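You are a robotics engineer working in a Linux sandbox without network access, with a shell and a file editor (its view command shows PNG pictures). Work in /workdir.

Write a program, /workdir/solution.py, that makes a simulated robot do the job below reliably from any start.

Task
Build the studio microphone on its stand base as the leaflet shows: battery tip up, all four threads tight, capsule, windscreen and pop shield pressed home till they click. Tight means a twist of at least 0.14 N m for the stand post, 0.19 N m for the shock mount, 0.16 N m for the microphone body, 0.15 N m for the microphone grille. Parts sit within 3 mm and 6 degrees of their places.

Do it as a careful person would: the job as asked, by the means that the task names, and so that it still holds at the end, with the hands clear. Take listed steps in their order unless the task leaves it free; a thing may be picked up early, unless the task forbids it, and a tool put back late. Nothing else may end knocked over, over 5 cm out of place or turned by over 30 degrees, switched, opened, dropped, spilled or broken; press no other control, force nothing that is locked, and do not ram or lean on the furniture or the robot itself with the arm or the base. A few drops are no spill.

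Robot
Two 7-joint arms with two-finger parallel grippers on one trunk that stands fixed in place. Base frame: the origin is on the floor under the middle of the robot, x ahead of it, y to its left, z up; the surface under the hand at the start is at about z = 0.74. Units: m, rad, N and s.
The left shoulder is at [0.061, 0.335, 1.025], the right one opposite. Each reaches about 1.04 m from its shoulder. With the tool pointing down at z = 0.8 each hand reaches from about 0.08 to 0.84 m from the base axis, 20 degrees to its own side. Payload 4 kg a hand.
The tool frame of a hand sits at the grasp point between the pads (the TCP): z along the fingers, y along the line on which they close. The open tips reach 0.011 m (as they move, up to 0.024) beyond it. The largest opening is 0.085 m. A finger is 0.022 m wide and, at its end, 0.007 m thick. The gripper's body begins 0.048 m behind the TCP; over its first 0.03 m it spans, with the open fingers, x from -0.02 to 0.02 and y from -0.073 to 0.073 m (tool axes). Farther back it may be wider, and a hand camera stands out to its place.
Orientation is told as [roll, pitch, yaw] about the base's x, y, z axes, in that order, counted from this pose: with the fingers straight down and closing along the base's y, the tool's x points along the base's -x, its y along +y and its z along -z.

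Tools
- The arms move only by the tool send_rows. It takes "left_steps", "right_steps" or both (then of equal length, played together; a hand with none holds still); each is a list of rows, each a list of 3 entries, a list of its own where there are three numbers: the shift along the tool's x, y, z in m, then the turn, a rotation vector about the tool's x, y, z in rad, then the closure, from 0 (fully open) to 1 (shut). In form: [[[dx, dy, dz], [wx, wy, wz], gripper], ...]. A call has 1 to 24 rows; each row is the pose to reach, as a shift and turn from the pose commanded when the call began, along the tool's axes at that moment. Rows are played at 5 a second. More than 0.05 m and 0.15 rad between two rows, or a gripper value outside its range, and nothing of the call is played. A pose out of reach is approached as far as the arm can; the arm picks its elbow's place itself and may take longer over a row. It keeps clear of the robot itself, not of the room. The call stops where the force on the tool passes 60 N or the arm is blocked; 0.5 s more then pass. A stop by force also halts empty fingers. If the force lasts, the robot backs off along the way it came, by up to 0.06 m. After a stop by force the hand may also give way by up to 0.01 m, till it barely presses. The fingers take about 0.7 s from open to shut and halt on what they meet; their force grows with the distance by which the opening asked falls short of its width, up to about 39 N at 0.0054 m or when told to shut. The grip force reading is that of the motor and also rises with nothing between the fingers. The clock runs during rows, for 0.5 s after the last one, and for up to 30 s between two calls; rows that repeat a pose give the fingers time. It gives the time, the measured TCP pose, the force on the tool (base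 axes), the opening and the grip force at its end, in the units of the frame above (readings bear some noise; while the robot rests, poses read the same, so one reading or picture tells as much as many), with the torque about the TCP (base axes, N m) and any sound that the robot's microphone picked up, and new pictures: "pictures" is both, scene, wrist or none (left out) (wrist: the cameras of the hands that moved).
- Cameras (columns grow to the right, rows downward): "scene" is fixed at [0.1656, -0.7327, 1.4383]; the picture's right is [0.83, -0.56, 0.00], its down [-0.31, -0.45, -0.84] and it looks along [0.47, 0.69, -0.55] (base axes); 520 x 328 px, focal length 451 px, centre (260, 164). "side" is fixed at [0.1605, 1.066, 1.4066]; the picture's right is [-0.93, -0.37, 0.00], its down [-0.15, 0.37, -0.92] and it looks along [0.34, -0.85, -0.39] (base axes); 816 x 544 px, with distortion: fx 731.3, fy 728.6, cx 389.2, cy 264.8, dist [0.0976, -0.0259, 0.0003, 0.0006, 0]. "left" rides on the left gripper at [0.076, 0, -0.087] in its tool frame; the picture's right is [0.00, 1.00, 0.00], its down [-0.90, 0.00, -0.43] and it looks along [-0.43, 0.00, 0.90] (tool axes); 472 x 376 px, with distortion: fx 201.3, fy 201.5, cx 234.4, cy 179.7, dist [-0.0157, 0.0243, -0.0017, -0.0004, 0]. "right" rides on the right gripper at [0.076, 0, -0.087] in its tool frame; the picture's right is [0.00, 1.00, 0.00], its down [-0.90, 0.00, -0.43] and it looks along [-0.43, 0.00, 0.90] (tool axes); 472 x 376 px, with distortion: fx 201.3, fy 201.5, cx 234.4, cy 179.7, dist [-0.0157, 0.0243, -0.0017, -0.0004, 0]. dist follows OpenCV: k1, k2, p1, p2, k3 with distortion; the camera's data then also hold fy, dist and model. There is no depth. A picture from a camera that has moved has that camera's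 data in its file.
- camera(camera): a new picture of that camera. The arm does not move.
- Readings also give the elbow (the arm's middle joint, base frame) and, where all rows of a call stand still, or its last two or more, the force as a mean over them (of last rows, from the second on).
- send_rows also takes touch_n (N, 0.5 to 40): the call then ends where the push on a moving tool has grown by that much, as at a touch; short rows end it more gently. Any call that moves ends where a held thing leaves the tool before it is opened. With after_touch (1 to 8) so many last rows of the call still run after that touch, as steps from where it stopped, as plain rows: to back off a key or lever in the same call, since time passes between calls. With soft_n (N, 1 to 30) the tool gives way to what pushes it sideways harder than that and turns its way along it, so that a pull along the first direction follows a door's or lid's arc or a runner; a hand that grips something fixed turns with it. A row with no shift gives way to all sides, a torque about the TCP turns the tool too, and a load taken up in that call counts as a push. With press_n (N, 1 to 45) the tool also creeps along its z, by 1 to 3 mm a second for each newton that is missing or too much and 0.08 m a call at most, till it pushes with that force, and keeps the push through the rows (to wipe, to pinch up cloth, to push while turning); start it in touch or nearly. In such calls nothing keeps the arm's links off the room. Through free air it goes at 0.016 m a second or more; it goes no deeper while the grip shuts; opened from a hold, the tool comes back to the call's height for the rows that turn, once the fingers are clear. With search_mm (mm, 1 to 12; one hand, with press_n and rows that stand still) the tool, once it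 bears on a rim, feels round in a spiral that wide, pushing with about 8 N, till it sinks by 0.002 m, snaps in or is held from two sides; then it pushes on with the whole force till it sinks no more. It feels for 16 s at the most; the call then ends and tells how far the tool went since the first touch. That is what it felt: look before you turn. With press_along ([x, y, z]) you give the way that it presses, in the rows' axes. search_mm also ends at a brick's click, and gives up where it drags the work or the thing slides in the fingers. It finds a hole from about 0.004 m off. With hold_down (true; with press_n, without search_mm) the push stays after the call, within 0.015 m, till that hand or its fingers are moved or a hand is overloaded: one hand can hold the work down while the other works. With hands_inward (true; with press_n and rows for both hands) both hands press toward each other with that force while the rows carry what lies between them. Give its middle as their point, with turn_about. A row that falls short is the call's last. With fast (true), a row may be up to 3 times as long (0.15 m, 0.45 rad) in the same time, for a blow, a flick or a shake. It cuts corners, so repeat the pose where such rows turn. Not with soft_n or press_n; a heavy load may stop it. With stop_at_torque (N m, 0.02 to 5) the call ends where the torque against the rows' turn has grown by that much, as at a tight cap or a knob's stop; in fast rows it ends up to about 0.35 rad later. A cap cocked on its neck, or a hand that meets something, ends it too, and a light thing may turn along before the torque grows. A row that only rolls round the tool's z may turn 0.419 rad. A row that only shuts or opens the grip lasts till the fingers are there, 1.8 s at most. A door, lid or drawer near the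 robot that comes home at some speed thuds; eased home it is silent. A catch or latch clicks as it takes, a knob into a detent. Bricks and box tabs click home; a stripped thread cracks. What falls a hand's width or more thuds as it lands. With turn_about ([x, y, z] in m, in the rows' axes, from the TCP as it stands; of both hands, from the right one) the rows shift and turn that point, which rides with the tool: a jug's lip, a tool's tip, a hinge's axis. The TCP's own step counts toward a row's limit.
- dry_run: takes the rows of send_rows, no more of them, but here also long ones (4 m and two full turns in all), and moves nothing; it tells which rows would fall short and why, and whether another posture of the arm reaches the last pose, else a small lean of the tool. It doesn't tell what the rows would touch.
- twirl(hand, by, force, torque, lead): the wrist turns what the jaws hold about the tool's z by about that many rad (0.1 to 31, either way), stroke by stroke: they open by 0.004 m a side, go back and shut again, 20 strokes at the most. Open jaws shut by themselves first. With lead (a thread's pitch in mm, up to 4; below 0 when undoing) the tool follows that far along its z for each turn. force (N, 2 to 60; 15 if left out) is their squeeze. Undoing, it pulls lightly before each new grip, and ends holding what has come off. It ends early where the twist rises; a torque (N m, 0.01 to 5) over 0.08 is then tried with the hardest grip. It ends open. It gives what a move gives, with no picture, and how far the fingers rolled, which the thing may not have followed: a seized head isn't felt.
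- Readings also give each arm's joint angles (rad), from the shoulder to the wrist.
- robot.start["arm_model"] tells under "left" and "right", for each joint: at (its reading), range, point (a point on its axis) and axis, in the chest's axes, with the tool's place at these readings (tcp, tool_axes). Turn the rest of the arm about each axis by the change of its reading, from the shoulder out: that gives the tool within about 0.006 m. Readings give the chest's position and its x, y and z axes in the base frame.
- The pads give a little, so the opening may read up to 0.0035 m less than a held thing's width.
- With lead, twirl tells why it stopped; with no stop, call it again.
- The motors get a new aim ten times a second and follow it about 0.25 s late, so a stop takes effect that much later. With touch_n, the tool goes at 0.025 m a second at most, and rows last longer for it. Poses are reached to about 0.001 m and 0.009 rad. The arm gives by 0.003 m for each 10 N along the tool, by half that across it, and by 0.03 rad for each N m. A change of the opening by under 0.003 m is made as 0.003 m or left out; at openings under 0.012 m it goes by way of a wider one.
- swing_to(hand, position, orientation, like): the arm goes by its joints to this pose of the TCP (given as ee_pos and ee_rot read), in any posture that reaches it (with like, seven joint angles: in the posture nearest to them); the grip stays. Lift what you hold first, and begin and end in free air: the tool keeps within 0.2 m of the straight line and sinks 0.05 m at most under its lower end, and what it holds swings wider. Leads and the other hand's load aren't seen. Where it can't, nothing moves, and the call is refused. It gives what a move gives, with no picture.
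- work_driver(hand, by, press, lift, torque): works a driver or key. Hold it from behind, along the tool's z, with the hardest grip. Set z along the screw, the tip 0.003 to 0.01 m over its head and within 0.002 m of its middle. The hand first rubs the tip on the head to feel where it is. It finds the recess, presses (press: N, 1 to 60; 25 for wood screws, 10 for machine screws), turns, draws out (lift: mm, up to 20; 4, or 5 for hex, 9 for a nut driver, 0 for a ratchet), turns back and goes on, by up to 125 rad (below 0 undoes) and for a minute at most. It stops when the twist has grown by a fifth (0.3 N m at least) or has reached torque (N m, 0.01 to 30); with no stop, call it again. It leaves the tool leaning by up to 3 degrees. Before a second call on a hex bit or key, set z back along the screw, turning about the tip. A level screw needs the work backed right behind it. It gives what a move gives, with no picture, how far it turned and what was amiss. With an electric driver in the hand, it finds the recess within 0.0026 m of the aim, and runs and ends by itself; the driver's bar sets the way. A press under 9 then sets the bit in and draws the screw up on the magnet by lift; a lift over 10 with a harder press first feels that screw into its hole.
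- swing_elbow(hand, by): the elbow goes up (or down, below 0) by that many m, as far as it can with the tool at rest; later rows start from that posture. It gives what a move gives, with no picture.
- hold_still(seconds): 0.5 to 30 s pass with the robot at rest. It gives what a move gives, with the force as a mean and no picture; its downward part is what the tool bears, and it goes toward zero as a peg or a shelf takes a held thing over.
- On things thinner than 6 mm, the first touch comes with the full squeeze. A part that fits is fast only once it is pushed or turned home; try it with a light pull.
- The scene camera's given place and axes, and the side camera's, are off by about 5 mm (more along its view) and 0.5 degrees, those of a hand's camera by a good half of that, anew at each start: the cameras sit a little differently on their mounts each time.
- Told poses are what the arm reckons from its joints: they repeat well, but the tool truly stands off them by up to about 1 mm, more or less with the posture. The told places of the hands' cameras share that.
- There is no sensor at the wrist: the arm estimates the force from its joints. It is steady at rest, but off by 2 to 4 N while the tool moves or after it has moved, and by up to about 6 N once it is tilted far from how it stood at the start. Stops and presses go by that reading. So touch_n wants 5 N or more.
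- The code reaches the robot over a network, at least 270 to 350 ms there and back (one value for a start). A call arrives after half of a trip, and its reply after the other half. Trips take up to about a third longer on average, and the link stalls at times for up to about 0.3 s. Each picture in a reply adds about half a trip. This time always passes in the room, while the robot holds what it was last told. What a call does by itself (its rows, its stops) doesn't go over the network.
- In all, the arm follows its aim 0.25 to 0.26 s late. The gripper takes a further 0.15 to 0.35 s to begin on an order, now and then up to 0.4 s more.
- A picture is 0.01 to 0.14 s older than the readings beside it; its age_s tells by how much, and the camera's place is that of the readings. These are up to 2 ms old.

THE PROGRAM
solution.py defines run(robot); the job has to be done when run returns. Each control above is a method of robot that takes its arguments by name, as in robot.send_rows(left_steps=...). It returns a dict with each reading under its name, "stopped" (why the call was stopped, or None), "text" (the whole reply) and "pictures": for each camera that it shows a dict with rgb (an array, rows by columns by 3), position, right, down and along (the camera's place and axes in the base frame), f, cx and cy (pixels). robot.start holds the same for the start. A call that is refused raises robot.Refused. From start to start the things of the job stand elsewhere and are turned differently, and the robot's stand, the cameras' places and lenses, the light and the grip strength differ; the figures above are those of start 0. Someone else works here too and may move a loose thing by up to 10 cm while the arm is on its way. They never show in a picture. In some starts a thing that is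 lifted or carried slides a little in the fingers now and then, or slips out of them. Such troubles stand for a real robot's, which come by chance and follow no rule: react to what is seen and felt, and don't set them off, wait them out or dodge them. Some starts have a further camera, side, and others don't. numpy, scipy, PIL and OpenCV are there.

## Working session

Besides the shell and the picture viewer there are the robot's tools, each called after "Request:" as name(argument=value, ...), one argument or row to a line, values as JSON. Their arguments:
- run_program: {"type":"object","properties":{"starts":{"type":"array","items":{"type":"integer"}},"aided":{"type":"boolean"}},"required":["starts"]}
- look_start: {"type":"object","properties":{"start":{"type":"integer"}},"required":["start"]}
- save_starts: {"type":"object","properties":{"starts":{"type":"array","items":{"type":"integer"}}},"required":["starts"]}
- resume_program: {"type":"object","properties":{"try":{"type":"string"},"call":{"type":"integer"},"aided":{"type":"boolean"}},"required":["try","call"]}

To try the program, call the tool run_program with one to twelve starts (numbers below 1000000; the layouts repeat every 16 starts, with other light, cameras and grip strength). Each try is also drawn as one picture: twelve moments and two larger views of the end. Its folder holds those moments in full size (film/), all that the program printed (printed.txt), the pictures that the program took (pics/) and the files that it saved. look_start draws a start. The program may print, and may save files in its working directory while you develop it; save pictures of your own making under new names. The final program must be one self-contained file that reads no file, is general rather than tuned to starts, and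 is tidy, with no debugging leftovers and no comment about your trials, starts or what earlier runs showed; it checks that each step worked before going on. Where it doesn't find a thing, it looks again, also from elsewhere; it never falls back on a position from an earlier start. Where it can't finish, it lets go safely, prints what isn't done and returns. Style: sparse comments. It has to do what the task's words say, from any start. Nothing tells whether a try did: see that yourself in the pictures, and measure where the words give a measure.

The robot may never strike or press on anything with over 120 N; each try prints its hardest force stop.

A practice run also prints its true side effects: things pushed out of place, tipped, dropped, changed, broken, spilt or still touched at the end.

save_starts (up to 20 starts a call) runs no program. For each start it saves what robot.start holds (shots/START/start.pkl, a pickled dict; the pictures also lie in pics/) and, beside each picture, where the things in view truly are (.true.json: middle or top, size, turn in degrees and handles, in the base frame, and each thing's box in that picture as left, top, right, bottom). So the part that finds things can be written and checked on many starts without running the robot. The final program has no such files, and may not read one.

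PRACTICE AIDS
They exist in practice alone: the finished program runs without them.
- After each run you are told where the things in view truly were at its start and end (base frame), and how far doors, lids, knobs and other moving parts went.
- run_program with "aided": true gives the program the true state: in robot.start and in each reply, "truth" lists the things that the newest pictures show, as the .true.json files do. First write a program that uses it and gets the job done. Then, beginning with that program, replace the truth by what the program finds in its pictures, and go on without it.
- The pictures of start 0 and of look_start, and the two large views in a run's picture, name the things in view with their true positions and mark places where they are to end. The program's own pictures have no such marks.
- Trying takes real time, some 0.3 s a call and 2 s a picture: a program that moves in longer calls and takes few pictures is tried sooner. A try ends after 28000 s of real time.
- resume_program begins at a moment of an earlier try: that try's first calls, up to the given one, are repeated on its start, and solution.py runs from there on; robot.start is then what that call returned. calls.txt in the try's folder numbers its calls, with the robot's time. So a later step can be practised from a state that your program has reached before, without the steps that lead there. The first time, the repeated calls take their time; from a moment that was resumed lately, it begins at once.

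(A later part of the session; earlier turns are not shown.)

Request:
run_program(
  starts=[300,301,302,303,304,305,306,307,308,309,310,311],
)

```text
start 300: the program ran to its end; ended at 1885 s after 656 calls; force stops 0; side effects: none; picture: runs/058_start300/film.png
truly, at the start (base frame, m): stand base middle [0.619, 0.064, 0.77], turned 97.0 degrees; microphone battery middle [0.586, -0.187, 0.777], turned 127.0 degrees; stand post middle [0.569, 0.246, 0.763], turned -171.0 degrees; shock mount middle [0.754, 0.153, 0.769], turned -51.0 degrees; microphone body middle [0.755, 0.037, 0.774], turned 64.0 degrees; microphone capsule middle [0.646, -0.168, 0.765], turned 90.0 degrees; microphone grille middle [0.731, -0.066, 0.774], turned -162.0 degrees; foam windscreen middle [0.737, -0.207, 0.779], turned 83.0 degrees; pop shield middle [0.676, 0.278, 0.861], turned -89.0 degrees
truly, at the end (base frame, m): stand base middle [0.442, -0.038, 0.758], turned 41.0 degrees; microphone battery middle [0.442, -0.037, 0.892], turned 123.0 degrees; stand post middle [0.442, -0.038, 0.792], turned -159.0 degrees; shock mount middle [0.442, -0.038, 0.825], turned -46.0 degrees; microphone body middle [0.442, -0.038, 0.864], turned 114.0 degrees; microphone capsule middle [0.442, -0.038, 0.92], turned 156.0 degrees; microphone grille middle [0.442, -0.038, 0.923], turned 165.0 degrees; foam windscreen middle [0.442, -0.038, 0.934], turned 115.0 degrees; pop shield middle [0.477, -0.077, 0.865], turned 44.0 degrees; mailer left back ear middle [0.56, -0.6, 0.741], turned to 0.0 degrees (shut 90.0, open 0.0); yellow plug middle [0.589, 0.571, 0.747], turned -90.0 degrees; yellow plug middle [0.589, 0.531, 0.747], turned -90.0 degrees; mailer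 left outer wall middle [0.463, -0.595, 0.741], turned to 0.0 degrees (shut 90.0, open 0.0); mailer left wall top middle [0.463, -0.56, 0.741], turned to 0.0 degrees (shut 90.0, open 0.0); mailer left inner wall middle [0.463, -0.526, 0.741], turned to 0.0 degrees (shut 90.0, open 0.0); patch bay middle [0.636, 0.745, 0.766], turned -90.0 degrees
truly, parts that move: mailer left back ear turns from 90 (shut) to 0 (open) degrees: 0 at the start, 0 to 0 on the way, 0 at the end; mailer left outer wall turns from 90 (shut) to 0 (open) degrees: 0 at the start, 0 to 0 on the way, 0 at the end; mailer left wall top turns from 90 (shut) to 0 (open) degrees: 0 at the start, 0 to 0 on the way, 0 at the end; mailer left inner wall turns from 90 (shut) to 0 (open) degrees: 0 at the start, 0 to 0 on the way, 0 at the end; mailer left lid wing turns from 90 (shut) to 0 (open) degrees: 0 at the start, 0 to 0 on the way, 0 at the end; mailer back wall turns from 90 (shut) to 0 (open) degrees: -0 at the start, -0 to -0 on the way, -0 at the end

start 301: the program ran to its end; ended at 2042 s after 708 calls; force stops 0; side effects: none; picture: runs/058_start301/film.png
truly, at the start (base frame, m): stand base middle [0.518, 0.185, 0.767], turned 147.0 degrees; microphone battery middle [0.503, -0.125, 0.777], turned -17.0 degrees; stand post middle [0.69, -0.17, 0.763], turned 36.0 degrees; shock mount middle [0.707, -0.034, 0.769], turned -95.0 degrees; microphone body middle [0.624, -0.012, 0.774], turned 7.0 degrees; microphone capsule middle [0.687, -0.269, 0.765], turned -115.0 degrees; microphone grille middle [0.615, -0.226, 0.78], turned -93.0 degrees; foam windscreen middle [0.526, -0.364, 0.779], turned -109.0 degrees; pop shield middle [0.639, 0.131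, 0.861], turned -93.0 degrees; blue plug middle [0.554, 0.347, 0.747], turned -90.0 degrees; blue plug middle [0.554, 0.387, 0.747], turned -90.0 degrees
truly, at the end (base frame, m): stand base middle [0.387, -0.024, 0.758], turned 49.0 degrees; microphone battery middle [0.386, -0.024, 0.892], turned -19.0 degrees; stand post middle [0.387, -0.024, 0.792], turned 107.0 degrees; shock mount middle [0.387, -0.024, 0.825], turned -138.0 degrees; microphone body middle [0.387, -0.024, 0.864], turned -30.0 degrees; microphone capsule middle [0.387, -0.024, 0.92], turned 127.0 degrees; microphone grille middle [0.387, -0.024, 0.923], turned -178.0 degrees; foam windscreen middle [0.387, -0.024, 0.934], turned -119.0 degrees; pop shield middle [0.427, -0.059, 0.865], turned 49.0 degrees; patch bay middle [0.586, 0.645, 0.766], turned -90.0 degrees; album middle [0.548, -0.555, 0.748], turned -95.0 degrees; mailer left back ear middle [0.51, -0.7, 0.741], turned to 0.0 degrees (shut 90.0, open 0.0); tuner box middle [0.433, -0.528, 0.749], turned -3.0 degrees; yellow plug middle [0.539, 0.471, 0.747], turned -90.0 degrees; mailer left inner wall middle [0.413, -0.626, 0.741], turned to 0.0 degrees (shut 90.0, open 0.0); mailer left lid wing middle [0.609, -0.714, 0.741], turned to 0.0 degrees (shut 90.0, open 0.0)
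truly, parts that move: mailer left back ear turns from 90 (shut) to 0 (open) degrees: 0 at the start, 0 to 0 on the way, 0 at the end; mailer left inner wall turns from 90 (shut) to 0 (open) degrees: 0 at the start, 0 to 0 on the way, 0 at the end; mailer left lid wing turns from 90 (shut) to 0 (open) degrees: 0 at the start, 0 to 0 on the way, 0 at the end; mailer left wall top turns from 90 (shut) to 0 (open) degrees: 0 at the start, 0 to 0 on the way, 0 at the end; mailer left outer wall turns from 90 (shut) to 0 (open) degrees: 0 at the start, 0 to 0 on the way, 0 at the end; mailer left front ear turns from 90 (shut) to 0 (open) degrees: -0 at the start, -0 to -0 on the way, -0 at the end; mailer lid turns from 90 (shut) to 0 (open) degrees: -0 at the start, -0 to -0 on the way, -0 at the end
the base slipped out of the fingers
the body slipped out of the fingers

start 302: the program ran to its end; ended at 1920 s after 636 calls; force stops 0; side effects: none; picture: runs/058_start302/film.png
truly, at the start (base frame, m): stand base middle [0.685, -0.067, 0.77], turned 176.0 degrees; microphone battery middle [0.57, -0.305, 0.777], turned -24.0 degrees; stand post middle [0.709, 0.066, 0.763], turned -136.0 degrees; shock mount middle [0.717, 0.216, 0.769], turned 85.0 degrees; microphone body middle [0.573, 0.158, 0.774], turned 0.0 degrees; microphone capsule middle [0.569, -0.231, 0.765], turned -179.0 degrees; microphone grille middle [0.644, -0.244, 0.774], turned 154.0 degrees; foam windscreen middle [0.694, -0.314, 0.779], turned 86.0 degrees; pop shield middle [0.653, 0.166, 0.861], turned -85.0 degrees; tuner box middle [0.483, -0.478, 0.749], turned -3.0 degrees; plectrum tin middle [0.378, -0.48, 0.748], turned -84.0 degrees; blue plug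 middle [0.604, 0.397, 0.747], turned -90.0 degrees
truly, at the end (base frame, m): stand base middle [0.441, -0.039, 0.758], turned 41.0 degrees; microphone battery middle [0.441, -0.039, 0.892], turned -36.0 degrees; stand post middle [0.441, -0.039, 0.792], turned 54.0 degrees; shock mount middle [0.441, -0.039, 0.825], turned 171.0 degrees; microphone body middle [0.441, -0.039, 0.864], turned 47.0 degrees; microphone capsule middle [0.441, -0.039, 0.92], turned 126.0 degrees; microphone grille middle [0.441, -0.039, 0.923], turned -171.0 degrees; foam windscreen middle [0.441, -0.039, 0.934], turned 92.0 degrees; pop shield middle [0.476, -0.078, 0.865], turned 41.0 degrees; patch bay middle [0.636, 0.695, 0.766], turned -90.0 degrees; mailer left back ear middle [0.56, -0.65, 0.741], turned to 0.0 degrees (shut 90.0, open 0.0); yellow plug middle [0.589, 0.521, 0.747], turned -90.0 degrees; mailer left wall top middle [0.463, -0.61, 0.741], turned to 0.0 degrees (shut 90.0, open 0.0); mailer left inner wall middle [0.463, -0.576, 0.741], turned to 0.0 degrees (shut 90.0, open 0.0); mailer left outer wall middle [0.463, -0.645, 0.741], turned to 0.0 degrees (shut 90.0, open 0.0); album middle [0.598, -0.505, 0.748], turned -95.0 degrees
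truly, parts that move: mailer left back ear turns from 90 (shut) to 0 (open) degrees: 0 at the start, 0 to 0 on the way, 0 at the end; mailer left wall top turns from 90 (shut) to 0 (open) degrees: 0 at the start, 0 to 0 on the way, 0 at the end; mailer left inner wall turns from 90 (shut) to 0 (open) degrees: 0 at the start, 0 to 0 on the way, 0 at the end; mailer left outer wall turns from 90 (shut) to 0 (open) degrees: 0 at the start, 0 to 0 on the way, 0 at the end; mailer left lid wing turns from 90 (shut) to 0 (open) degrees: 0 at the start, 0 to 0 on the way, 0 at the end

start 303: the program ran to its end; ended at 1845 s after 636 calls; force stops 0; side effects: none; picture: runs/058_start303/film.png
truly, at the start (base frame, m): stand base middle [0.644, 0.075, 0.77], turned -89.0 degrees; microphone battery middle [0.562, -0.039, 0.777], turned -6.0 degrees; stand post middle [0.539, 0.201, 0.758], turned 150.0 degrees; shock mount middle [0.602, 0.271, 0.769], turned 9.0 degrees; microphone body middle [0.75, -0.069, 0.774], turned -170.0 degrees; microphone capsule middle [0.622, -0.042, 0.765], turned -174.0 degrees; microphone grille middle [0.676, -0.054, 0.78], turned -89.0 degrees; foam windscreen middle [0.541, -0.195, 0.774], turned -117.0 degrees; pop shield middle [0.678, 0.304, 0.861], turned -89.0 degrees
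truly, at the end (base frame, m): stand base middle [0.43, 0.056, 0.758], turned 39.0 degrees; microphone battery middle [0.43, 0.056, 0.892], turned 30.0 degrees; stand post middle [0.43, 0.056, 0.792], turned 73.0 degrees; shock mount middle [0.43, 0.056, 0.825], turned -75.0 degrees; microphone body middle [0.43, 0.056, 0.864], turned 90.0 degrees; microphone capsule middle [0.43, 0.056, 0.92], turned 159.0 degrees; microphone grille middle [0.43, 0.056, 0.923], turned -178.0 degrees; foam windscreen middle [0.43, 0.056, 0.934], turned -163.0 degrees; pop shield middle [0.463, 0.015, 0.865], turned 38.0 degrees; yellow plug middle [0.589, 0.581, 0.747], turned -90.0 degrees; yellow plug middle [0.589, 0.621, 0.747], turned -90.0 degrees; mailer left back ear middle [0.56, -0.55, 0.741], turned to 0.0 degrees (shut 90.0, open 0.0); blue plug middle [0.604, 0.537, 0.747], turned -90.0 degrees; mailer back wall middle [0.561, -0.685, 0.741], turned to -0.0 degrees (shut 90.0, open 0.0); mailer left outer wall middle [0.463, -0.545, 0.741], turned to 0.0 degrees (shut 90.0, open 0.0); blue plug middle [0.604, 0.497, 0.747], turned -90.0 degrees
truly, parts that move: mailer left back ear turns from 90 (shut) to 0 (open) degrees: 0 at the start, 0 to 0 on the way, 0 at the end; mailer back wall turns from 90 (shut) to 0 (open) degrees: -0 at the start, -0 to -0 on the way, -0 at the end; mailer left outer wall turns from 90 (shut) to 0 (open) degrees: 0 at the start, 0 to 0 on the way, 0 at the end; mailer left wall top turns from 90 (shut) to 0 (open) degrees: 0 at the start, 0 to 0 on the way, 0 at the end; mailer left lid wing turns from 90 (shut) to 0 (open) degrees: 0 at the start, 0 to 0 on the way, 0 at the end; mailer lid turns from 90 (shut) to 0 (open) degrees: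 -0 at the start, -0 to -0 on the way, -0 at the end; mailer left inner wall turns from 90 (shut) to 0 (open) degrees: 0 at the start, 0 to 0 on the way, 0 at the end

start 304: the program ran to its end; ended at 2042 s after 707 calls; force stops 0; side effects: none; picture: runs/058_start304/film.png
truly, at the start (base frame, m): stand base middle [0.546, 0.045, 0.766], turned 112.0 degrees; microphone battery middle [0.737, 0.115, 0.777], turned -111.0 degrees; stand post middle [0.628, -0.08, 0.763], turned -160.0 degrees; shock mount middle [0.741, -0.021, 0.769], turned -29.0 degrees; microphone body middle [0.74, 0.228, 0.774], turned -103.0 degrees; microphone capsule middle [0.745, -0.155, 0.765], turned 79.0 degrees; microphone grille middle [0.776, -0.377, 0.762], turned 82.0 degrees; foam windscreen middle [0.643, -0.208, 0.779], turned -98.0 degrees; pop shield middle [0.687, 0.265, 0.861], turned -89.0 degrees; plectrum tin middle [0.378, -0.38, 0.748], turned -84.0 degrees; tuner box middle [0.483, -0.378, 0.749], turned -3.0 degrees
truly, at the end (base frame, m): stand base middle [0.443, -0.046, 0.758], turned 46.0 degrees; microphone battery middle [0.444, -0.046, 0.892], turned -88.0 degrees; stand post middle [0.443, -0.046, 0.792], turned 150.0 degrees; shock mount middle [0.443, -0.046, 0.825], turned -30.0 degrees; microphone body middle [0.443, -0.046, 0.864], turned 62.0 degrees; microphone capsule middle [0.443, -0.046, 0.92], turned 121.0 degrees; microphone grille middle [0.443, -0.046, 0.923], turned -125.0 degrees; foam windscreen middle [0.443, -0.046, 0.934], turned -126.0 degrees; pop shield middle [0.482, -0.083, 0.865], turned 46.0 degrees; mailer left back ear middle [0.56, -0.55, 0.741], turned to 0.0 degrees (shut 90.0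, open 0.0); mailer back wall middle [0.561, -0.685, 0.741], turned to -0.0 degrees (shut 90.0, open 0.0); mailer left outer wall middle [0.463, -0.545, 0.741], turned to 0.0 degrees (shut 90.0, open 0.0); mailer middle [0.463, -0.685, 0.741], turned -90.0 degrees; mailer left wall top middle [0.463, -0.51, 0.741], turned to 0.0 degrees (shut 90.0, open 0.0); mailer left lid wing middle [0.659, -0.564, 0.741], turned to 0.0 degrees (shut 90.0, open 0.0); mailer lid middle [0.657, -0.685, 0.741], turned to -0.0 degrees (shut 90.0, open 0.0)
truly, parts that move: mailer left back ear turns from 90 (shut) to 0 (open) degrees: 0 at the start, 0 to 0 on the way, 0 at the end; mailer back wall turns from 90 (shut) to 0 (open) degrees: -0 at the start, -0 to -0 on the way, -0 at the end; mailer left outer wall turns from 90 (shut) to 0 (open) degrees: 0 at the start, 0 to 0 on the way, 0 at the end; mailer left wall top turns from 90 (shut) to 0 (open) degrees: 0 at the start, 0 to 0 on the way, 0 at the end; mailer left lid wing turns from 90 (shut) to 0 (open) degrees: 0 at the start, 0 to 0 on the way, 0 at the end; mailer lid turns from 90 (shut) to 0 (open) degrees: -0 at the start, -0 to -0 on the way, -0 at the end; mailer left inner wall turns from 90 (shut) to 0 (open) degrees: 0 at the start, 0 to 0 on the way, 0 at the end; mailer tuck flap turns from 90 (shut) to 0 (open) degrees: -0 at the start, -0 to -0 on the way, -0 at the end
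there is no room for the base
there is no room for the base

start 305: the program ran to its end; ended at 2030 s after 691 calls; force stops 0; side effects: none; picture: runs/058_start305/film.png
truly, at the start (base frame, m): stand base middle [0.439, -0.067, 0.766], turned 90.0 degrees; microphone battery middle [0.634, -0.224, 0.777], turned -107.0 degrees; stand post middle [0.487, -0.21, 0.763], turned -105.0 degrees; shock mount middle [0.656, 0.231, 0.769], turned -46.0 degrees; microphone body middle [0.644, 0.14, 0.774], turned 38.0 degrees; microphone capsule middle [0.59, -0.054, 0.765], turned -100.0 degrees; microphone grille middle [0.611, -0.134, 0.774], turned 131.0 degrees; foam windscreen middle [0.532, -0.301, 0.779], turned -5.0 degrees; pop shield middle [0.576, 0.184, 0.861], turned -91.0 degrees; blue plug middle [0.504, 0.397, 0.747], turned -90.0 degrees; blue plug middle [0.504, 0.437, 0.747], turned -90.0 degrees
truly, at the end (base frame, m): stand base middle [0.343, -0.036, 0.758], turned 38.0 degrees; microphone battery middle [0.343, -0.036, 0.892], turned -108.0 degrees; stand post middle [0.343, -0.036, 0.792], turned -149.0 degrees; shock mount middle [0.343, -0.036, 0.825], turned -164.0 degrees; microphone body middle [0.343, -0.036, 0.864], turned -100.0 degrees; microphone capsule middle [0.343, -0.036, 0.92], turned 141.0 degrees; microphone grille middle [0.343, -0.036, 0.923], turned -60.0 degrees; foam windscreen middle [0.343, -0.036, 0.934], turned -7.0 degrees; pop shield middle [0.376, -0.077, 0.865], turned 39.0 degrees; patch bay middle [0.536, 0.695, 0.766], turned -90.0 degrees; yellow plug middle [0.489, 0.521, 0.747], turned -90.0 degrees; mailer left lid wing middle [0.559, -0.664, 0.741], turned to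 0.0 degrees (shut 90.0, open 0.0); album middle [0.498, -0.505, 0.748], turned -95.0 degrees; mailer left back ear middle [0.46, -0.65, 0.741], turned to 0.0 degrees (shut 90.0, open 0.0); green plug middle [0.662, 0.603, 0.747], turned 0.0 degrees; yellow plug middle [0.489, 0.481, 0.747], turned -90.0 degrees
truly, parts that move: mailer left lid wing turns from 90 (shut) to 0 (open) degrees: 0 at the start, 0 to 0 on the way, 0 at the end; mailer left back ear turns from 90 (shut) to 0 (open) degrees: 0 at the start, 0 to 0 on the way, 0 at the end; mailer left wall top turns from 90 (shut) to 0 (open) degrees: 0 at the start, 0 to 0 on the way, 0 at the end; mailer left inner wall turns from 90 (shut) to 0 (open) degrees: 0 at the start, 0 to 0 on the way, 0 at the end; mailer left outer wall turns from 90 (shut) to 0 (open) degrees: 0 at the start, 0 to 0 on the way, 0 at the end
the grille slipped out of the fingers

start 306: the program ran to its end; ended at 2097 s after 735 calls; force stops 0; side effects: none; picture: runs/058_start306/film.png
truly, at the start (base frame, m): stand base middle [0.635, -0.015, 0.77], turned -90.0 degrees; microphone battery middle [0.761, -0.122, 0.777], turned -109.0 degrees; stand post middle [0.736, 0.133, 0.763], turned -93.0 degrees; shock mount middle [0.571, 0.149, 0.769], turned -117.0 degrees; microphone body middle [0.756, 0.207, 0.774], turned -149.0 degrees; microphone capsule middle [0.74, -0.258, 0.765], turned -145.0 degrees; microphone grille middle [0.677, -0.126, 0.774], turned -56.0 degrees; foam windscreen middle [0.556, -0.292, 0.776], turned -7.0 degrees; pop shield middle [0.673, 0.213, 0.861], turned -90.0 degrees; blue plug middle [0.604, 0.397, 0.747], turned -90.0 degrees; blue plug middle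 [0.604, 0.437, 0.747], turned -90.0 degrees; yellow plug middle [0.589, 0.481, 0.747], turned -90.0 degrees; yellow plug middle [0.589, 0.521, 0.747], turned -90.0 degrees
truly, at the end (base frame, m): stand base middle [0.421, -0.039, 0.758], turned 40.0 degrees; microphone battery middle [0.421, -0.039, 0.892], turned -71.0 degrees; stand post middle [0.421, -0.039, 0.792], turned 175.0 degrees; shock mount middle [0.421, -0.039, 0.825], turned -118.0 degrees; microphone body middle [0.421, -0.039, 0.864], turned -24.0 degrees; microphone capsule middle [0.421, -0.039, 0.92], turned 123.0 degrees; microphone grille middle [0.421, -0.039, 0.923], turned 147.0 degrees; foam windscreen middle [0.421, -0.039, 0.934], turned 28.0 degrees; pop shield middle [0.455, -0.08, 0.865], turned 40.0 degrees; patch bay middle [0.636, 0.695, 0.766], turned -90.0 degrees; mailer left back ear middle [0.56, -0.65, 0.741], turned to 0.0 degrees (shut 90.0, open 0.0); yellow plug middle [0.589, 0.521, 0.747], turned -90.0 degrees; mailer left wall top middle [0.463, -0.61, 0.741], turned to 0.0 degrees (shut 90.0, open 0.0); mailer left inner wall middle [0.463, -0.576, 0.741], turned to 0.0 degrees (shut 90.0, open 0.0); album middle [0.598, -0.505, 0.748], turned -95.0 degrees; mailer left outer wall middle [0.463, -0.645, 0.741], turned to 0.0 degrees (shut 90.0, open 0.0)
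truly, parts that move: mailer left back ear turns from 90 (shut) to 0 (open) degrees: 0 at the start, 0 to 0 on the way, 0 at the end; mailer left wall top turns from 90 (shut) to 0 (open) degrees: 0 at the start, 0 to 0 on the way, 0 at the end; mailer left inner wall turns from 90 (shut) to 0 (open) degrees: 0 at the start, 0 to 0 on the way, 0 at the end; mailer left outer wall turns from 90 (shut) to 0 (open) degrees: 0 at the start, 0 to 0 on the way, 0 at the end; mailer left lid wing turns from 90 (shut) to 0 (open) degrees: 0 at the start, 0 to 0 on the way, 0 at the end
the body slipped out of the fingers

start 307: the program ran to its end; ended at 1904 s after 683 calls; force stops 0; side effects: none; picture: runs/058_start307/film.png
truly, at the start (base frame, m): stand base middle [0.524, -0.137, 0.77], turned 110.0 degrees; microphone battery middle [0.652, -0.279, 0.777], turned -73.0 degrees; stand post middle [0.664, -0.06, 0.763], turned -143.0 degrees; shock mount middle [0.469, 0.096, 0.769], turned 177.0 degrees; microphone body middle [0.668, 0.032, 0.774], turned 67.0 degrees; microphone capsule middle [0.534, -0.382, 0.765], turned -171.0 degrees; microphone grille middle [0.332, -0.364, 0.762], turned -21.0 degrees; foam windscreen middle [0.621, -0.371, 0.779], turned -112.0 degrees; pop shield middle [0.593, 0.082, 0.861], turned -91.0 degrees; blue plug middle [0.504, 0.297, 0.747], turned -90.0 degrees; blue plug middle [0.504, 0.337, 0.747], turned -90.0 degrees
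truly, at the end (base frame, m): stand base middle [0.362, 0.023, 0.758], turned 42.0 degrees; microphone battery middle [0.363, 0.023, 0.892], turned -82.0 degrees; stand post middle [0.362, 0.023, 0.792], turned 115.0 degrees; shock mount middle [0.362, 0.023, 0.825], turned 154.0 degrees; microphone body middle [0.362, 0.023, 0.864], turned 175.0 degrees; microphone capsule middle [0.362, 0.023, 0.92], turned 63.0 degrees; microphone grille middle [0.362, 0.023, 0.923], turned -106.0 degrees; foam windscreen middle [0.362, 0.023, 0.934], turned -88.0 degrees; pop shield middle [0.398, -0.016, 0.865], turned 42.0 degrees; patch bay middle [0.536, 0.595, 0.766], turned -90.0 degrees; album middle [0.498, -0.605, 0.748], turned -95.0 degrees; green plug middle [0.662, 0.503, 0.747], turned 0.0 degrees; tuner box middle [0.383, -0.578, 0.749], turned -3.0 degrees; mailer left lid wing middle [0.559, -0.764, 0.741], turned to 0.0 degrees (shut 90.0, open 0.0); mailer left back ear middle [0.46, -0.75, 0.741], turned to 0.0 degrees (shut 90.0, open 0.0); yellow plug middle [0.489, 0.421, 0.747], turned -90.0 degrees
truly, parts that move: mailer left lid wing turns from 90 (shut) to 0 (open) degrees: 0 at the start, 0 to 0 on the way, 0 at the end; mailer left back ear turns from 90 (shut) to 0 (open) degrees: 0 at the start, 0 to 0 on the way, 0 at the end; mailer left inner wall turns from 90 (shut) to 0 (open) degrees: 0 at the start, 0 to 0 on the way, 0 at the end; mailer left wall top turns from 90 (shut) to 0 (open) degrees: 0 at the start, 0 to 0 on the way, 0 at the end; mailer left outer wall turns from 90 (shut) to 0 (open) degrees: 0 at the start, 0 to 0 on the way, 0 at the end
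the base is not where it was
the capsule slipped out of the fingers

start 308: the program ran to its end; ended at 1828 s after 608 calls; force stops 0; side effects: none; picture: runs/058_start308/film.png
truly, at the start (base frame, m): stand base middle [0.507, 0.076, 0.768], turned 67.0 degrees; microphone battery middle [0.665, 0.13, 0.777], turned -170.0 degrees; stand post middle [0.692, 0.286, 0.763], turned -63.0 degrees; shock mount middle [0.535, 0.274, 0.769], turned 18.0 degrees; microphone body middle [0.662, 0.058, 0.774], turned -100.0 degrees; microphone capsule middle [0.543, -0.181, 0.765], turned -61.0 degrees; microphone grille middle [0.689, -0.14, 0.774], turned 110.0 degrees; foam windscreen middle [0.664, -0.025, 0.779], turned -136.0 degrees; pop shield middle [0.642, 0.299, 0.861], turned -93.0 degrees; tuner box middle [0.433, -0.378, 0.749], turned -3.0 degrees
truly, at the end (base frame, m): stand base middle [0.375, -0.031, 0.758], turned 44.0 degrees; microphone battery middle [0.376, -0.03, 0.892], turned -162.0 degrees; stand post middle [0.375, -0.031, 0.792], turned -100.0 degrees; shock mount middle [0.375, -0.031, 0.825], turned 10.0 degrees; microphone body middle [0.375, -0.031, 0.864], turned 129.0 degrees; microphone capsule middle [0.375, -0.031, 0.92], turned -166.0 degrees; microphone grille middle [0.375, -0.031, 0.923], turned -19.0 degrees; foam windscreen middle [0.375, -0.031, 0.934], turned -134.0 degrees; pop shield middle [0.412, -0.069, 0.865], turned 45.0 degrees; yellow plug middle [0.539, 0.581, 0.747], turned -90.0 degrees; yellow plug middle [0.539, 0.621, 0.747], turned -90.0 degrees; blue plug middle [0.554, 0.537, 0.747], turned -90.0 degrees; mailer left back ear middle [0.51, -0.55, 0.741], turned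 to 0.0 degrees (shut 90.0, open 0.0); mailer left lid wing middle [0.609, -0.564, 0.741], turned to 0.0 degrees (shut 90.0, open 0.0); blue plug middle [0.554, 0.497, 0.747], turned -90.0 degrees; mailer back wall middle [0.511, -0.685, 0.741], turned to -0.0 degrees (shut 90.0, open 0.0)
truly, parts that move: mailer left back ear turns from 90 (shut) to 0 (open) degrees: 0 at the start, 0 to 0 on the way, 0 at the end; mailer left lid wing turns from 90 (shut) to 0 (open) degrees: 0 at the start, 0 to 0 on the way, 0 at the end; mailer back wall turns from 90 (shut) to 0 (open) degrees: -0 at the start, -0 to -0 on the way, -0 at the end; mailer lid turns from 90 (shut) to 0 (open) degrees: -0 at the start, -0 to -0 on the way, -0 at the end; mailer left outer wall turns from 90 (shut) to 0 (open) degrees: 0 at the start, 0 to 0 on the way, 0 at the end; mailer left wall top turns from 90 (shut) to 0 (open) degrees: 0 at the start, 0 to 0 on the way, 0 at the end; mailer left inner wall turns from 90 (shut) to 0 (open) degrees: 0 at the start, 0 to 0 on the way, 0 at the end

start 309: the program ran to its end; ended at 1845 s after 627 calls; force stops 0; side effects: none; picture: runs/058_start309/film.png
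truly, at the start (base frame, m): stand base middle [0.534, 0.026, 0.77], turned -90.0 degrees; microphone battery middle [0.482, -0.174, 0.777], turned 98.0 degrees; stand post middle [0.45, 0.295, 0.763], turned -114.0 degrees; shock mount middle [0.51, 0.289, 0.769], turned -91.0 degrees; microphone body middle [0.642, 0.21, 0.774], turned 36.0 degrees; microphone capsule middle [0.406, -0.135, 0.753], turned -148.0 degrees; microphone grille middle [0.466, -0.309, 0.768], turned -93.0 degrees; foam windscreen middle [0.603, -0.111, 0.779], turned 18.0 degrees; pop shield middle [0.571, 0.254, 0.861], turned -90.0 degrees; leaflet middle [0.795, 0.028, 0.885], turned -90.0 degrees
truly, at the end (base frame, m): stand base middle [0.324, -0.001, 0.758], turned 36.0 degrees; microphone battery middle [0.324, -0.001, 0.892], turned 84.0 degrees; stand post middle [0.324, -0.001, 0.792], turned 56.0 degrees; shock mount middle [0.324, -0.001, 0.825], turned -171.0 degrees; microphone body middle [0.324, -0.001, 0.864], turned 142.0 degrees; microphone capsule middle [0.324, -0.001, 0.92], turned -85.0 degrees; microphone grille middle [0.324, -0.001, 0.923], turned -171.0 degrees; foam windscreen middle [0.324, -0.001, 0.934], turned 17.0 degrees; pop shield middle [0.355, -0.044, 0.865], turned 35.0 degrees; yellow plug middle [0.489, 0.581, 0.747], turned -90.0 degrees; yellow plug middle [0.489, 0.621, 0.747], turned -90.0 degrees; blue plug middle [0.504, 0.537, 0.747], turned -90.0 degrees; mailer left lid wing middle [0.559, -0.564, 0.741], turned to 0.0 degrees (shut 90.0, open 0.0); yellow patch lead middle [0.609, 0.602, 0.743]; blue plug middle [0.504, 0.497, 0.747], turned -90.0 degrees; mailer lid middle [0.558, -0.685, 0.741], turned to -0.0 degrees (shut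 90.0, open 0.0)
truly, parts that move: mailer left lid wing turns from 90 (shut) to 0 (open) degrees: 0 at the start, 0 to 0 on the way, 0 at the end; mailer lid turns from 90 (shut) to 0 (open) degrees: -0 at the start, -0 to -0 on the way, -0 at the end; mailer left back ear turns from 90 (shut) to 0 (open) degrees: 0 at the start, 0 to 0 on the way, 0 at the end; mailer back wall turns from 90 (shut) to 0 (open) degrees: -0 at the start, -0 to -0 on the way, -0 at the end; mailer tuck flap turns from 90 (shut) to 0 (open) degrees: -0 at the start, -0 to -0 on the way, -0 at the end; mailer left outer wall turns from 90 (shut) to 0 (open) degrees: 0 at the start, 0 to 0 on the way, 0 at the end; mailer left inner wall turns from 90 (shut) to 0 (open) degrees: 0 at the start, 0 to 0 on the way, 0 at the end; mailer left wall top turns from 90 (shut) to 0 (open) degrees: 0 at the start, 0 to 0 on the way, 0 at the end

start 310: the program ran to its end; ended at 1814 s after 622 calls; force stops 0; side effects: none; picture: runs/058_start310/film.png
truly, at the start (base frame, m): stand base middle [0.517, -0.129, 0.77], turned -164.0 degrees; microphone battery middle [0.52, -0.269, 0.777], turned 16.0 degrees; stand post middle [0.476, 0.155, 0.763], turned -126.0 degrees; shock mount middle [0.63, 0.119, 0.769], turned 65.0 degrees; microphone body middle [0.453, 0.088, 0.774], turned -132.0 degrees; microphone capsule middle [0.469, -0.279, 0.765], turned -142.0 degrees; microphone grille middle [0.65, -0.066, 0.774], turned 165.0 degrees; foam windscreen middle [0.646, -0.316, 0.779], turned 28.0 degrees; pop shield middle [0.561, 0.13, 0.861], turned -87.0 degrees; blue plug middle [0.504, 0.397, 0.747], turned -90.0 degrees; blue plug middle [0.504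, 0.437, 0.747], turned -90.0 degrees
truly, at the end (base frame, m): stand base middle [0.318, -0.049, 0.758], turned 48.0 degrees; microphone battery middle [0.318, -0.049, 0.892], turned 18.0 degrees; stand post middle [0.318, -0.049, 0.792], turned 132.0 degrees; shock mount middle [0.318, -0.049, 0.825], turned -28.0 degrees; microphone body middle [0.318, -0.049, 0.864], turned -74.0 degrees; microphone capsule middle [0.318, -0.049, 0.92], turned 151.0 degrees; microphone grille middle [0.318, -0.049, 0.923], turned 55.0 degrees; foam windscreen middle [0.318, -0.049, 0.934], turned 30.0 degrees; pop shield middle [0.357, -0.084, 0.865], turned 49.0 degrees; mailer left lid wing middle [0.559, -0.664, 0.741], turned to 0.0 degrees (shut 90.0, open 0.0); yellow plug middle [0.489, 0.521, 0.747], turned -90.0 degrees; album middle [0.498, -0.505, 0.748], turned -95.0 degrees; mailer left back ear middle [0.46, -0.65, 0.741], turned to 0.0 degrees (shut 90.0, open 0.0); yellow plug middle [0.489, 0.481, 0.747], turned -90.0 degrees; yellow patch lead middle [0.609, 0.501, 0.743]; blue plug middle [0.504, 0.437, 0.747], turned -90.0 degrees
truly, parts that move: mailer left lid wing turns from 90 (shut) to 0 (open) degrees: 0 at the start, 0 to 0 on the way, 0 at the end; mailer left back ear turns from 90 (shut) to 0 (open) degrees: 0 at the start, 0 to 0 on the way, 0 at the end; mailer left wall top turns from 90 (shut) to 0 (open) degrees: 0 at the start, 0 to 0 on the way, 0 at the end; mailer left inner wall turns from 90 (shut) to 0 (open) degrees: 0 at the start, 0 to 0 on the way, 0 at the end; mailer left outer wall turns from 90 (shut) to 0 (open) degrees: 0 at the start, 0 to 0 on the way, 0 at the end; mailer lid turns from 90 (shut) to 0 (open) degrees: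 -0 at the start, -0 to -0 on the way, -0 at the end

start 311: the program ran to its end; ended at 1906 s after 640 calls; force stops 0; side effects: none; picture: runs/058_start311/film.png
truly, at the start (base frame, m): stand base middle [0.579, -0.103, 0.768], turned -4.0 degrees; microphone battery middle [0.753, 0.016, 0.777], turned 77.0 degrees; stand post middle [0.629, -0.261, 0.763], turned 99.0 degrees; shock mount middle [0.584, 0.136, 0.769], turned 48.0 degrees; microphone body middle [0.768, -0.178, 0.774], turned -150.0 degrees; microphone capsule middle [0.793, -0.052, 0.765], turned 1.0 degrees; microphone grille middle [0.494, -0.459, 0.762], turned 63.0 degrees; foam windscreen middle [0.751, -0.321, 0.779], turned -134.0 degrees; pop shield middle [0.695, 0.119, 0.861], turned -90.0 degrees; tuner box middle [0.483, -0.578, 0.749], turned -3.0 degrees
truly, at the end (base frame, m): stand base middle [0.471, -0.108, 0.758], turned 46.0 degrees; microphone battery middle [0.471, -0.107, 0.892], turned 70.0 degrees; stand post middle [0.471, -0.108, 0.792], turned -110.0 degrees; shock mount middle [0.471, -0.108, 0.825], turned -85.0 degrees; microphone body middle [0.471, -0.108, 0.864], turned 164.0 degrees; microphone capsule middle [0.471, -0.108, 0.92], turned -143.0 degrees; microphone grille middle [0.471, -0.108, 0.923], turned 56.0 degrees; foam windscreen middle [0.471, -0.108, 0.934], turned -140.0 degrees; pop shield middle [0.509, -0.144, 0.865], turned 46.0 degrees; patch bay middle [0.636, 0.595, 0.766], turned -90.0 degrees; tuner box middle [0.483, -0.578, 0.749], turned -3.0 degrees; album middle [0.598, -0.605, 0.748], turned -95.0 degrees; mailer left inner wall middle [0.463, -0.676, 0.741], turned to 0.0 degrees (shut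 90.0, open 0.0); mailer left wall top middle [0.463, -0.71, 0.741], turned to 0.0 degrees (shut 90.0, open 0.0); plectrum tin middle [0.378, -0.58, 0.748], turned -84.0 degrees; mailer left back ear middle [0.56, -0.75, 0.741], turned to 0.0 degrees (shut 90.0, open 0.0)
truly, parts that move: mailer left inner wall turns from 90 (shut) to 0 (open) degrees: 0 at the start, 0 to 0 on the way, 0 at the end; mailer left wall top turns from 90 (shut) to 0 (open) degrees: 0 at the start, 0 to 0 on the way, 0 at the end; mailer left back ear turns from 90 (shut) to 0 (open) degrees: 0 at the start, 0 to 0 on the way, 0 at the end; mailer left outer wall turns from 90 (shut) to 0 (open) degrees: 0 at the start, 0 to 0 on the way, 0 at the end
```

```bash
cd /workdir; cp solution.py /tmp/solution_058.py; cp -r src /tmp/src_058; cat src/6_plan.py
```

```text
# ---------------------------------------------------------------- planning

FITTER = "right"
SOCKET_HEADING = np.radians(-42)
STAND_OFF = 0.07
LIFT_REACH = 0.645  # from a shoulder; farther out, the heavy base drags
SAG = 0.025  # how far a part may slide down in the fingers
FIT, STAND, LAY, SHIFT = range(4)
PROGRESS_COST = np.array([0.0, 1.5, 4.0, 6.5])
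SLANTS = 15, 30, 38, 45, 55, 62, 68, 80, 90, 105, 120, 130, 145, 180


class Grasp:
    """A pose of a tool on a part; offset and attitude are the part's pose in the tool's axes."""

    def __init__(self, arm, part, p, R, width, opening, use):
        self.arm, self.part, self.width, self.opening, self.use = arm, part, width, opening, use
        self.soft = part.name == "windscreen"
        self.fix(p, R)

    def fix(self, p, R):
        self.p, self.R = p, R
        self.offset, self.attitude = (self.part.p - p) @ R, R.T @ self.part.R

    def holds(self):
        """Whether the fingers stand as far apart as the part would keep them."""
        return max(self.width / 3, self.width - 0.008 * (1 + self.soft)) < self.arm.gap < self.width + 0.004

    def follow(self):
        """Move the part along with the hand, unless the fingers have lost it."""
        arm, part = self.arm, self.part
        if arm.gap < self.width and not self.holds():
            arm.load = part.p = None
            raise Slipped(f"the {part.name} slipped out of the fingers")
        part.p, part.R = arm.p + arm.R @ self.offset, arm.R @ self.attitude

    @property
    def before(self):
        return self.p - STAND_OFF * self.R[:, 2]

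    def holding(self, p, R):
        """The tool's poses that bring the part to p and R."""
        axes = R @ self.attitude.T
        return p - axes @ self.offset, axes


def crowding(distance, scale):
    return 4 * np.exp(-np.maximum(distance, -5 * scale) / scale)


def grips(part):
    """Ways to hold the part, in its own axes: fingertips, tool axes, width, use and cost."""
    width, top, levels = part.grip
    slant, level, depth, around = (rows := grid(SLANTS, levels, [0, 5, 12], ROUND, [width])).T[:4]
    bite = depth * np.sin(np.radians(slant)) + 11 * np.abs(np.cos(np.radians(slant)))
    cost = crowding(bite, 2) + 0.5 - depth / 40 + np.abs(level - levels[:1]) / 20
    if part.name == "base":
        rows = np.concatenate([grid([lean], [top + lean / 6], [0], ROUND, [width], [STAND], [lean / 8])
                               for lean in (0, 15, 30)])
    elif part.name == "pop shield":
        leans = [62, 75, 90, 105, 118]
        rows = np.r_[np.c_[rows, np.full(len(rows), FIT), cost][(np.abs(slant - 53) < 17) & (around == 180)],
                     grid(leans, [26, 38, 50], [2], [180], [width], [LAY], [1]),
                     grid(leans, NECK_LEVELS, [2], [180], [NECK_WIDTH], [LAY], [1]),
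                     grid(leans, NECK_LEVELS, [4], [162, 171, 189, 198], [NECK_WIDTH], [LAY], [2])]
    else:
        rows = np.r_[grid([0], [top], [0], ROUND, [width], [FIT, STAND], [0]),
                     np.c_[rows, np.digitize(slant, [0, 70, 160]), cost]]
    slant, level, depth, around, width, use, cost = rows.T
    slant, radial = np.radians(slant)[:, None], heading(np.radians(around))
    along, closing = -np.cos(slant) * UP - np.sin(slant) * radial, np.cross(UP, radial)
    tips = (UP * level[:, None] + along * depth[:, None]) / 1000
    ways = [np.c_[tips, along, closing * flip, width / 1000, use, cost] for flip in (1, -1)]
    if part.round:
        around, flip, depth, aside = grid(np.radians(ROUND), [1, -1], [0.001, 0.004, 0.009], [0, -1, 1]).T
        along = heading(around)
        tips = UP * part.length / 2 + along * depth[:, None] + np.cross(UP, along) * 0.007 * aside[:, None]
        by_ends = np.tile([part.length, LAY], (len(tips), 1))
        ways.append(np.c_[tips, along, flip[:, None] * UP, by_ends, 1 + np.abs(aside) + (depth < 0.004)])
    tips, along, closing, rest = np.split(np.concatenate(ways), [3, 6, 9], axis=1)
    use = rest[:, 1].astype(int)
    return tips, frame(along, np.cross(closing, along)), rest[:, 0], use, rest[:, 2] + PROGRESS_COST[use]


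def plan_grasp(scene, arms, part, failed=()):
    """The best grasp that brings the part nearer to being fitted, or None."""
    tips, R, width, use, cost = grips(part)
    R, tips = part.R @ R, placed(tips, part.p, part.R)
    p = tips - R[:, :, 2] * tip_reach(width)[:, None]
    lean = angle_between(R[:, :, 2], -UP)
    closed = placed_spheres(hand_spheres(width), p, R)
    cost += crowding(scene.headroom(closed) + 0.001, 0.001) + 0.5 * lean ** 2
    cost += crowding((part.distance(closed[:, -len(PALM):, :3]) - PALM[:, 3]).min(axis=1), 0.003)
    if part.round:
        cost[(use == FIT) & (not scene.stands(part))] = np.inf
    for grasp in failed:
        cost += 3 * np.exp(-norm(p - grasp.p) / 0.02 - norm(R - grasp.R).max(axis=1) / 0.5)
    index, margin = grid(np.flatnonzero((cost < 12) & (lean < 1.22)), [0.004, 0.007, 0.012]).T
    p, R, width, use, cost = (values[index.astype(int)] for values in (p, R, width, use, cost))
    opening = np.minimum(width + 2 * margin, WIDEST)
    hand = placed_spheres(hand_spheres(opening), p, R)
    sweep = [hand - np.pad(R[:, None, :, 2] * back, ((0, 0), (0, 0), (0, 1)))
             for back in (0, 0.006, 0.013, 0.026, 0.045, STAND_OFF)]
    sweep += [placed_spheres(hand_spheres(gap), p + shift, R)
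              for gap, shift in ((width, 0), (width, 0.025 * UP), (WIDEST, -STAND_OFF * R[:, :, 2]))]
    cost += crowding(np.min([scene.clearance(spheres, part) for spheres in sweep], axis=0), 0.004)
    cost += crowding(np.min([scene.headroom(spheres) for spheres in sweep[:3]], axis=0) + 0.001, 0.001)
    cost += crowding((opening - width) / 2, 0.002)

    options = []
    short = np.argsort(cost)[:500]
    for arm in arms.values():
        q, strain = arm.solve(p[short], R[short])
        strain = np.maximum(strain, arm.solve(p[short] - STAND_OFF * R[short, :, 2], R[short], q, 6)[1])
        strain[scene.clearance(arm.forearm(q)) < 0.01] = np.inf
        strain[(use[short] == FIT) & (arm.hand != FITTER) & part.round] = np.inf
        away = norm(p[short] - STAND_OFF * R[short, :, 2] - arm.p) + 0.05 * norm(R[short] - arm.R).max(axis=1)
        total = cost[short] + strain + 0.4 * np.minimum(away / 0.05, 1) + 0.3 * (arm.hand != FITTER)
        if part is scene.base:
            lever = norm((p[short] - 0.2 * R[short, :, 2] - arm.pivots[1])[:, :2])
            total += np.clip((lever - LIFT_REACH) / 0.008, 0, 5)
        options += [(total[k], Grasp(arm, part, p[i], R[i], width[i], opening[i], use[i]))
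                    for k, i in enumerate(short) if strain[k] < 1]
    hopeless = set()
    for total, grasp in sorted(options, key=lambda option: option[0]):
        kind = grasp.arm, grasp.use, *np.round(part.axis @ np.c_[grasp.R, grasp.p], 3)
        if total < 16 and kind not in hopeless:
            if can_fit(scene, grasp) if grasp.use == FIT else plan_place(scene, arms, grasp):
                return grasp
            if part.round and grasp.use != FIT:
                hopeless.add(kind)
    return None


def can_fit(scene, grasp):
    """Whether the hand can centre the part by a crosswise grip, and bring it to its seat."""
    part, arm = grasp.part, grasp.arm
    if not part.round:
        p, R = grasp.holding(*scene.seat(part))
        return np.isfinite(ease(scene, arm, p[None], R[None], grasp.width + 0.006, part)[0])
    R = rolled(grasp.R, np.linspace(0, np.pi / 2, 7))
    p = np.tile(grasp.p, (7, 1))
    spheres = placed_spheres(hand_spheres(grasp.opening), p, R)
    return scene.clearance(spheres, part).min() > 0.006 and arm.solve(p, R)[1].max() < 0.7


def ease(scene, arm, p, R, gap, part):
    """The cost of coming to each of these poses along the tool's z; infinite where it can't be."""
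    hand = hand_spheres(gap)
    q, strain = arm.solve(p, R)
    free = scene.clearance(arm.forearm(q), part)
    for spheres, shift in ((hand, 0), (hand, 0.05 * UP), (hand_spheres(WIDEST), -STAND_OFF * R[:, :, 2])):
        free = np.minimum(free, scene.clearance(placed_spheres(spheres, p + shift, R), part))
        strain = np.maximum(strain, arm.solve(p + shift, R, q, 5)[1])
    fine = (strain < 0.9) & (free > 0.008) & (scene.headroom(placed_spheres(hand, p, R)) > 0.002)
    return np.where(fine, crowding(free, 0.008) + 2 * strain, np.inf)


def plan_side_view(scene, grasp):
    """A pose of the tool that shows the part from another side than the way in to the grasp."""
    aside = heading(np.radians([90, 135, 180, 225, 270])) @ grasp.R.T
    p = grasp.before + np.concatenate([0.11 * aside + UP * rise for rise in (0.01, 0.06, 0.12)])
    R = np.tile(grasp.R, (len(p), 1, 1))
    cost = sum(ease(scene, grasp.arm, at, R, WIDEST, None) for at in (p, (p + grasp.before) / 2))
    _, down, ahead = (((grasp.part.middle - p) @ grasp.R - CAMERA_PLACE) @ CAMERA_AXES).T
    cost += 8 * p[:, 2] + norm(p - grasp.arm.p) + 6 * np.maximum(np.abs(down / ahead + 0.1) - 0.45, 0)
    return p[cost.argmin()] if np.isfinite(cost.min()) else grasp.before + 0.04 * UP, grasp.R


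def plan_place(scene, arms, grasp):
    """Where to set the grasped part down in the open, as its (p, R), or None."""
    part, mat, gap = grasp.part, scene.mat, min(grasp.width + 0.02, WIDEST)
    lay = grasp.use == LAY or part.name == "pop shield"
    if part is scene.base:
        spots = placed(grid([-0.125, -0.105], np.arange(-0.24, 0.2, 0.02), [0]), mat.p, mat.R)
        turns = turn(UP * SOCKET_HEADING)[None]
        cost = 6 * np.abs(spots[:, 1] + 0.04)
    else:
        rows = [-0.14, -0.1, -0.06, 0.05, 0.08, 0.11, 0.14]
        spots = placed(grid(rows, np.arange(-0.2, 0.21, 0.04), [0]), mat.p, mat.R)
        posture = TOOL_DOWN if grasp.use == SHIFT else np.eye(3)
        if lay:
            posture = frame(-grasp.attitude[2] * [1, part.round, 0], UP).T
        turns = turn(UP * np.radians(ROUND)[:, None]) @ posture
        to_base, fitter = norm(spots - scene.base.p), arms[FITTER]
        strain = fitter.solve(spots + (STAND_OFF + 0.06) * UP, fitter.upright(spots, 0))[1]
        cost = (2 * norm(spots - part.p) + 2 * to_base + 30 * np.maximum(0.15 - to_base, 0)
                + 1.5 * (mat.height(spots) < MAT) + crowding(0.9 - strain, 0.25))
        cost += sum(2 * (norm(spots - earlier) < 0.05) for earlier in part.stood)
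    spots[:, 2] = mat.height(spots)
    room = scene.clearance(np.c_[spots + 0.02 * UP, np.full(len(spots), part.radius)][:, None], part)
    cost += np.where(room > 0.02, crowding(room, 0.02), np.inf)
    spot, way = grid(np.argsort(cost)[:16], range(len(turns))).T
    R = turns[way]
    p = spots[spot] - R[:, :, 2] * [1, 1, 0] * part.length / 2
    p[:, 2] -= (R[:, 2] @ part.skin.T).min(axis=1)
    if part.name == "pop shield":
        hand = placed_spheres(hand_spheres(gap), *grasp.holding(p, R))
        p[:, 2] += np.maximum(0, 0.003 - scene.headroom(hand))
    at, axes = grasp.holding(p, R)
    cost = cost[spot] + ease(scene, grasp.arm, at, axes, gap, part) + 0.15 * norm(axes - grasp.R).max(axis=1)
    if lay:
        top, skin = R[:, :, 2], placed(part.skin, p, R)
        grip = p + top * part.grip[2][0] / 1000 + 0.03 * unit(UP + 0.55 * top)
        cost += ease(scene, fitter, grip, frame(-UP - 0.55 * top, top), gap + 0.012, part)
        room = scene.clearance(np.pad(skin, ((0, 0), (0, 0), (0, 1))), part)
        cost[(room < 0.015) | (np.ptp(mat.height(skin), axis=1) > 0)] = np.inf
    best = cost.argmin()
    return (p[best], R[best]) if np.isfinite(cost[best]) else None


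def ways(start, end, low):
    """Corners of routes, and how far the tool has turned at each: first those up, across and
    down, the short or low ones foremost; then detours drawn at random."""
    def in_order(routes):
        def cost(route):
            corners, turned = route
            length = norm(np.diff(corners, axis=0)).sum()
            return length + 3 * low * corners[:, 2].max() + abs(turned[2] - 0.5) / 8
        return sorted(routes, key=cost)

    sideways, plain = unit(np.cross(end - start + [1e-6, 0, 0], UP)), []
    for rise, aside, arch, turned in grid(np.arange(0, 0.34, 0.03), [0, 0.1, -0.1, 0.2, -0.2],
                                          [0, 0.08], [0.5, 0, 1]):
        level = min(start[2], end[2]) + rise
        first, last = (p + UP * max(level - p[2], 0) for p in (start, end))
        middle = (first + last) / 2 + aside * sideways + arch * UP
        plain.append((np.array([start, first, middle, last, end]), [0, 0, turned, 1, 1]))
    random, detours = np.random.default_rng(0), []
    for spread in np.linspace(0.02, 0.12, 800):
        first, middle, last = random.normal(spread * UP, spread, (3, 3))
        corners = [start, start + first, (start + first + end + last + middle) / 2, end + last, end]
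        detours.append((np.array(corners), [0, *np.sort(np.clip(random.uniform(-0.5, 1.5, 3), 0, 1)), 1]))
    return in_order(plain) + in_order(detours)


def too_close(free, ps, margin):
    """By how much rows lack the margin; near its ends a route need do little better than they."""
    wanted = np.minimum(*(free[end] + 0.15 * norm(ps - ps[end]) for end in (0, -1)))
    return max(0, (np.minimum(wanted, margin) - free).max()) / (0.75 * margin)


def plan_route(scene, arm, p, R):
    """Rows that take the tool to p and R, clear of things and within the joints' ranges."""
    spheres, held, margin = hand_spheres(arm.gap), None, 0.025
    if arm.load:
        held, margin = arm.load.part, 0.015
        skin = placed(held.skin[::3], arm.load.offset, arm.load.attitude)
        spheres = np.r_[spheres, np.pad(skin, ((0, 0), (0, 1)))]
    q = arm.solve(np.array([arm.p, p]), np.array([arm.R, R]))[0]
    q[0, 6] += 2 * np.pi * np.round((arm.q[6] - q[0, 6]) / (2 * np.pi))
    ps, Rs = path([arm.p, p], arm.R, R, 0.05)
    rolls = np.unwrap(np.r_[q[0, 6], arm.solve(ps, Rs)[0][:, 6]])
    winding = np.round((q[1, 6] - rolls[-1]) / (2 * np.pi) * (arm.axes[6] @ arm.tool[:, 2]))
    best, least = None, 1.0
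    for corners, turned in ways(arm.p, p, bool(held)):
        ps, Rs = path(corners, arm.R, R, 0.025 if held else 0.04, turned, winding)
        fault = 0
        if scene.mat:
            shapes = placed_spheres(spheres, ps, Rs)
            free = np.minimum(scene.clearance(shapes, held), scene.headroom(shapes) - 0.008)
            fault = too_close(free, ps, margin)
            if held and fault < least:
                sagging = shapes[:, -len(skin):] - [0, 0, SAG, 0]
                fault += min(0.5, too_close(scene.clearance(sagging, held), ps, margin))
        if fault < least:
            q, strain = arm.solve(ps, Rs, rounds=15)
            fault += 2 * max(0, strain.max() - max(0.6, strain[0], strain[-1]))
            fault += bool(scene.mat and scene.clearance(arm.forearm(q), held).min() < -0.005)
        if fault < least - 0.1:
            best, least = (ps, Rs), fault
        if least < 0.2:
            break
    if best is None:
        raise NoWay(f"the {arm.hand} arm finds no way")
    return best
```

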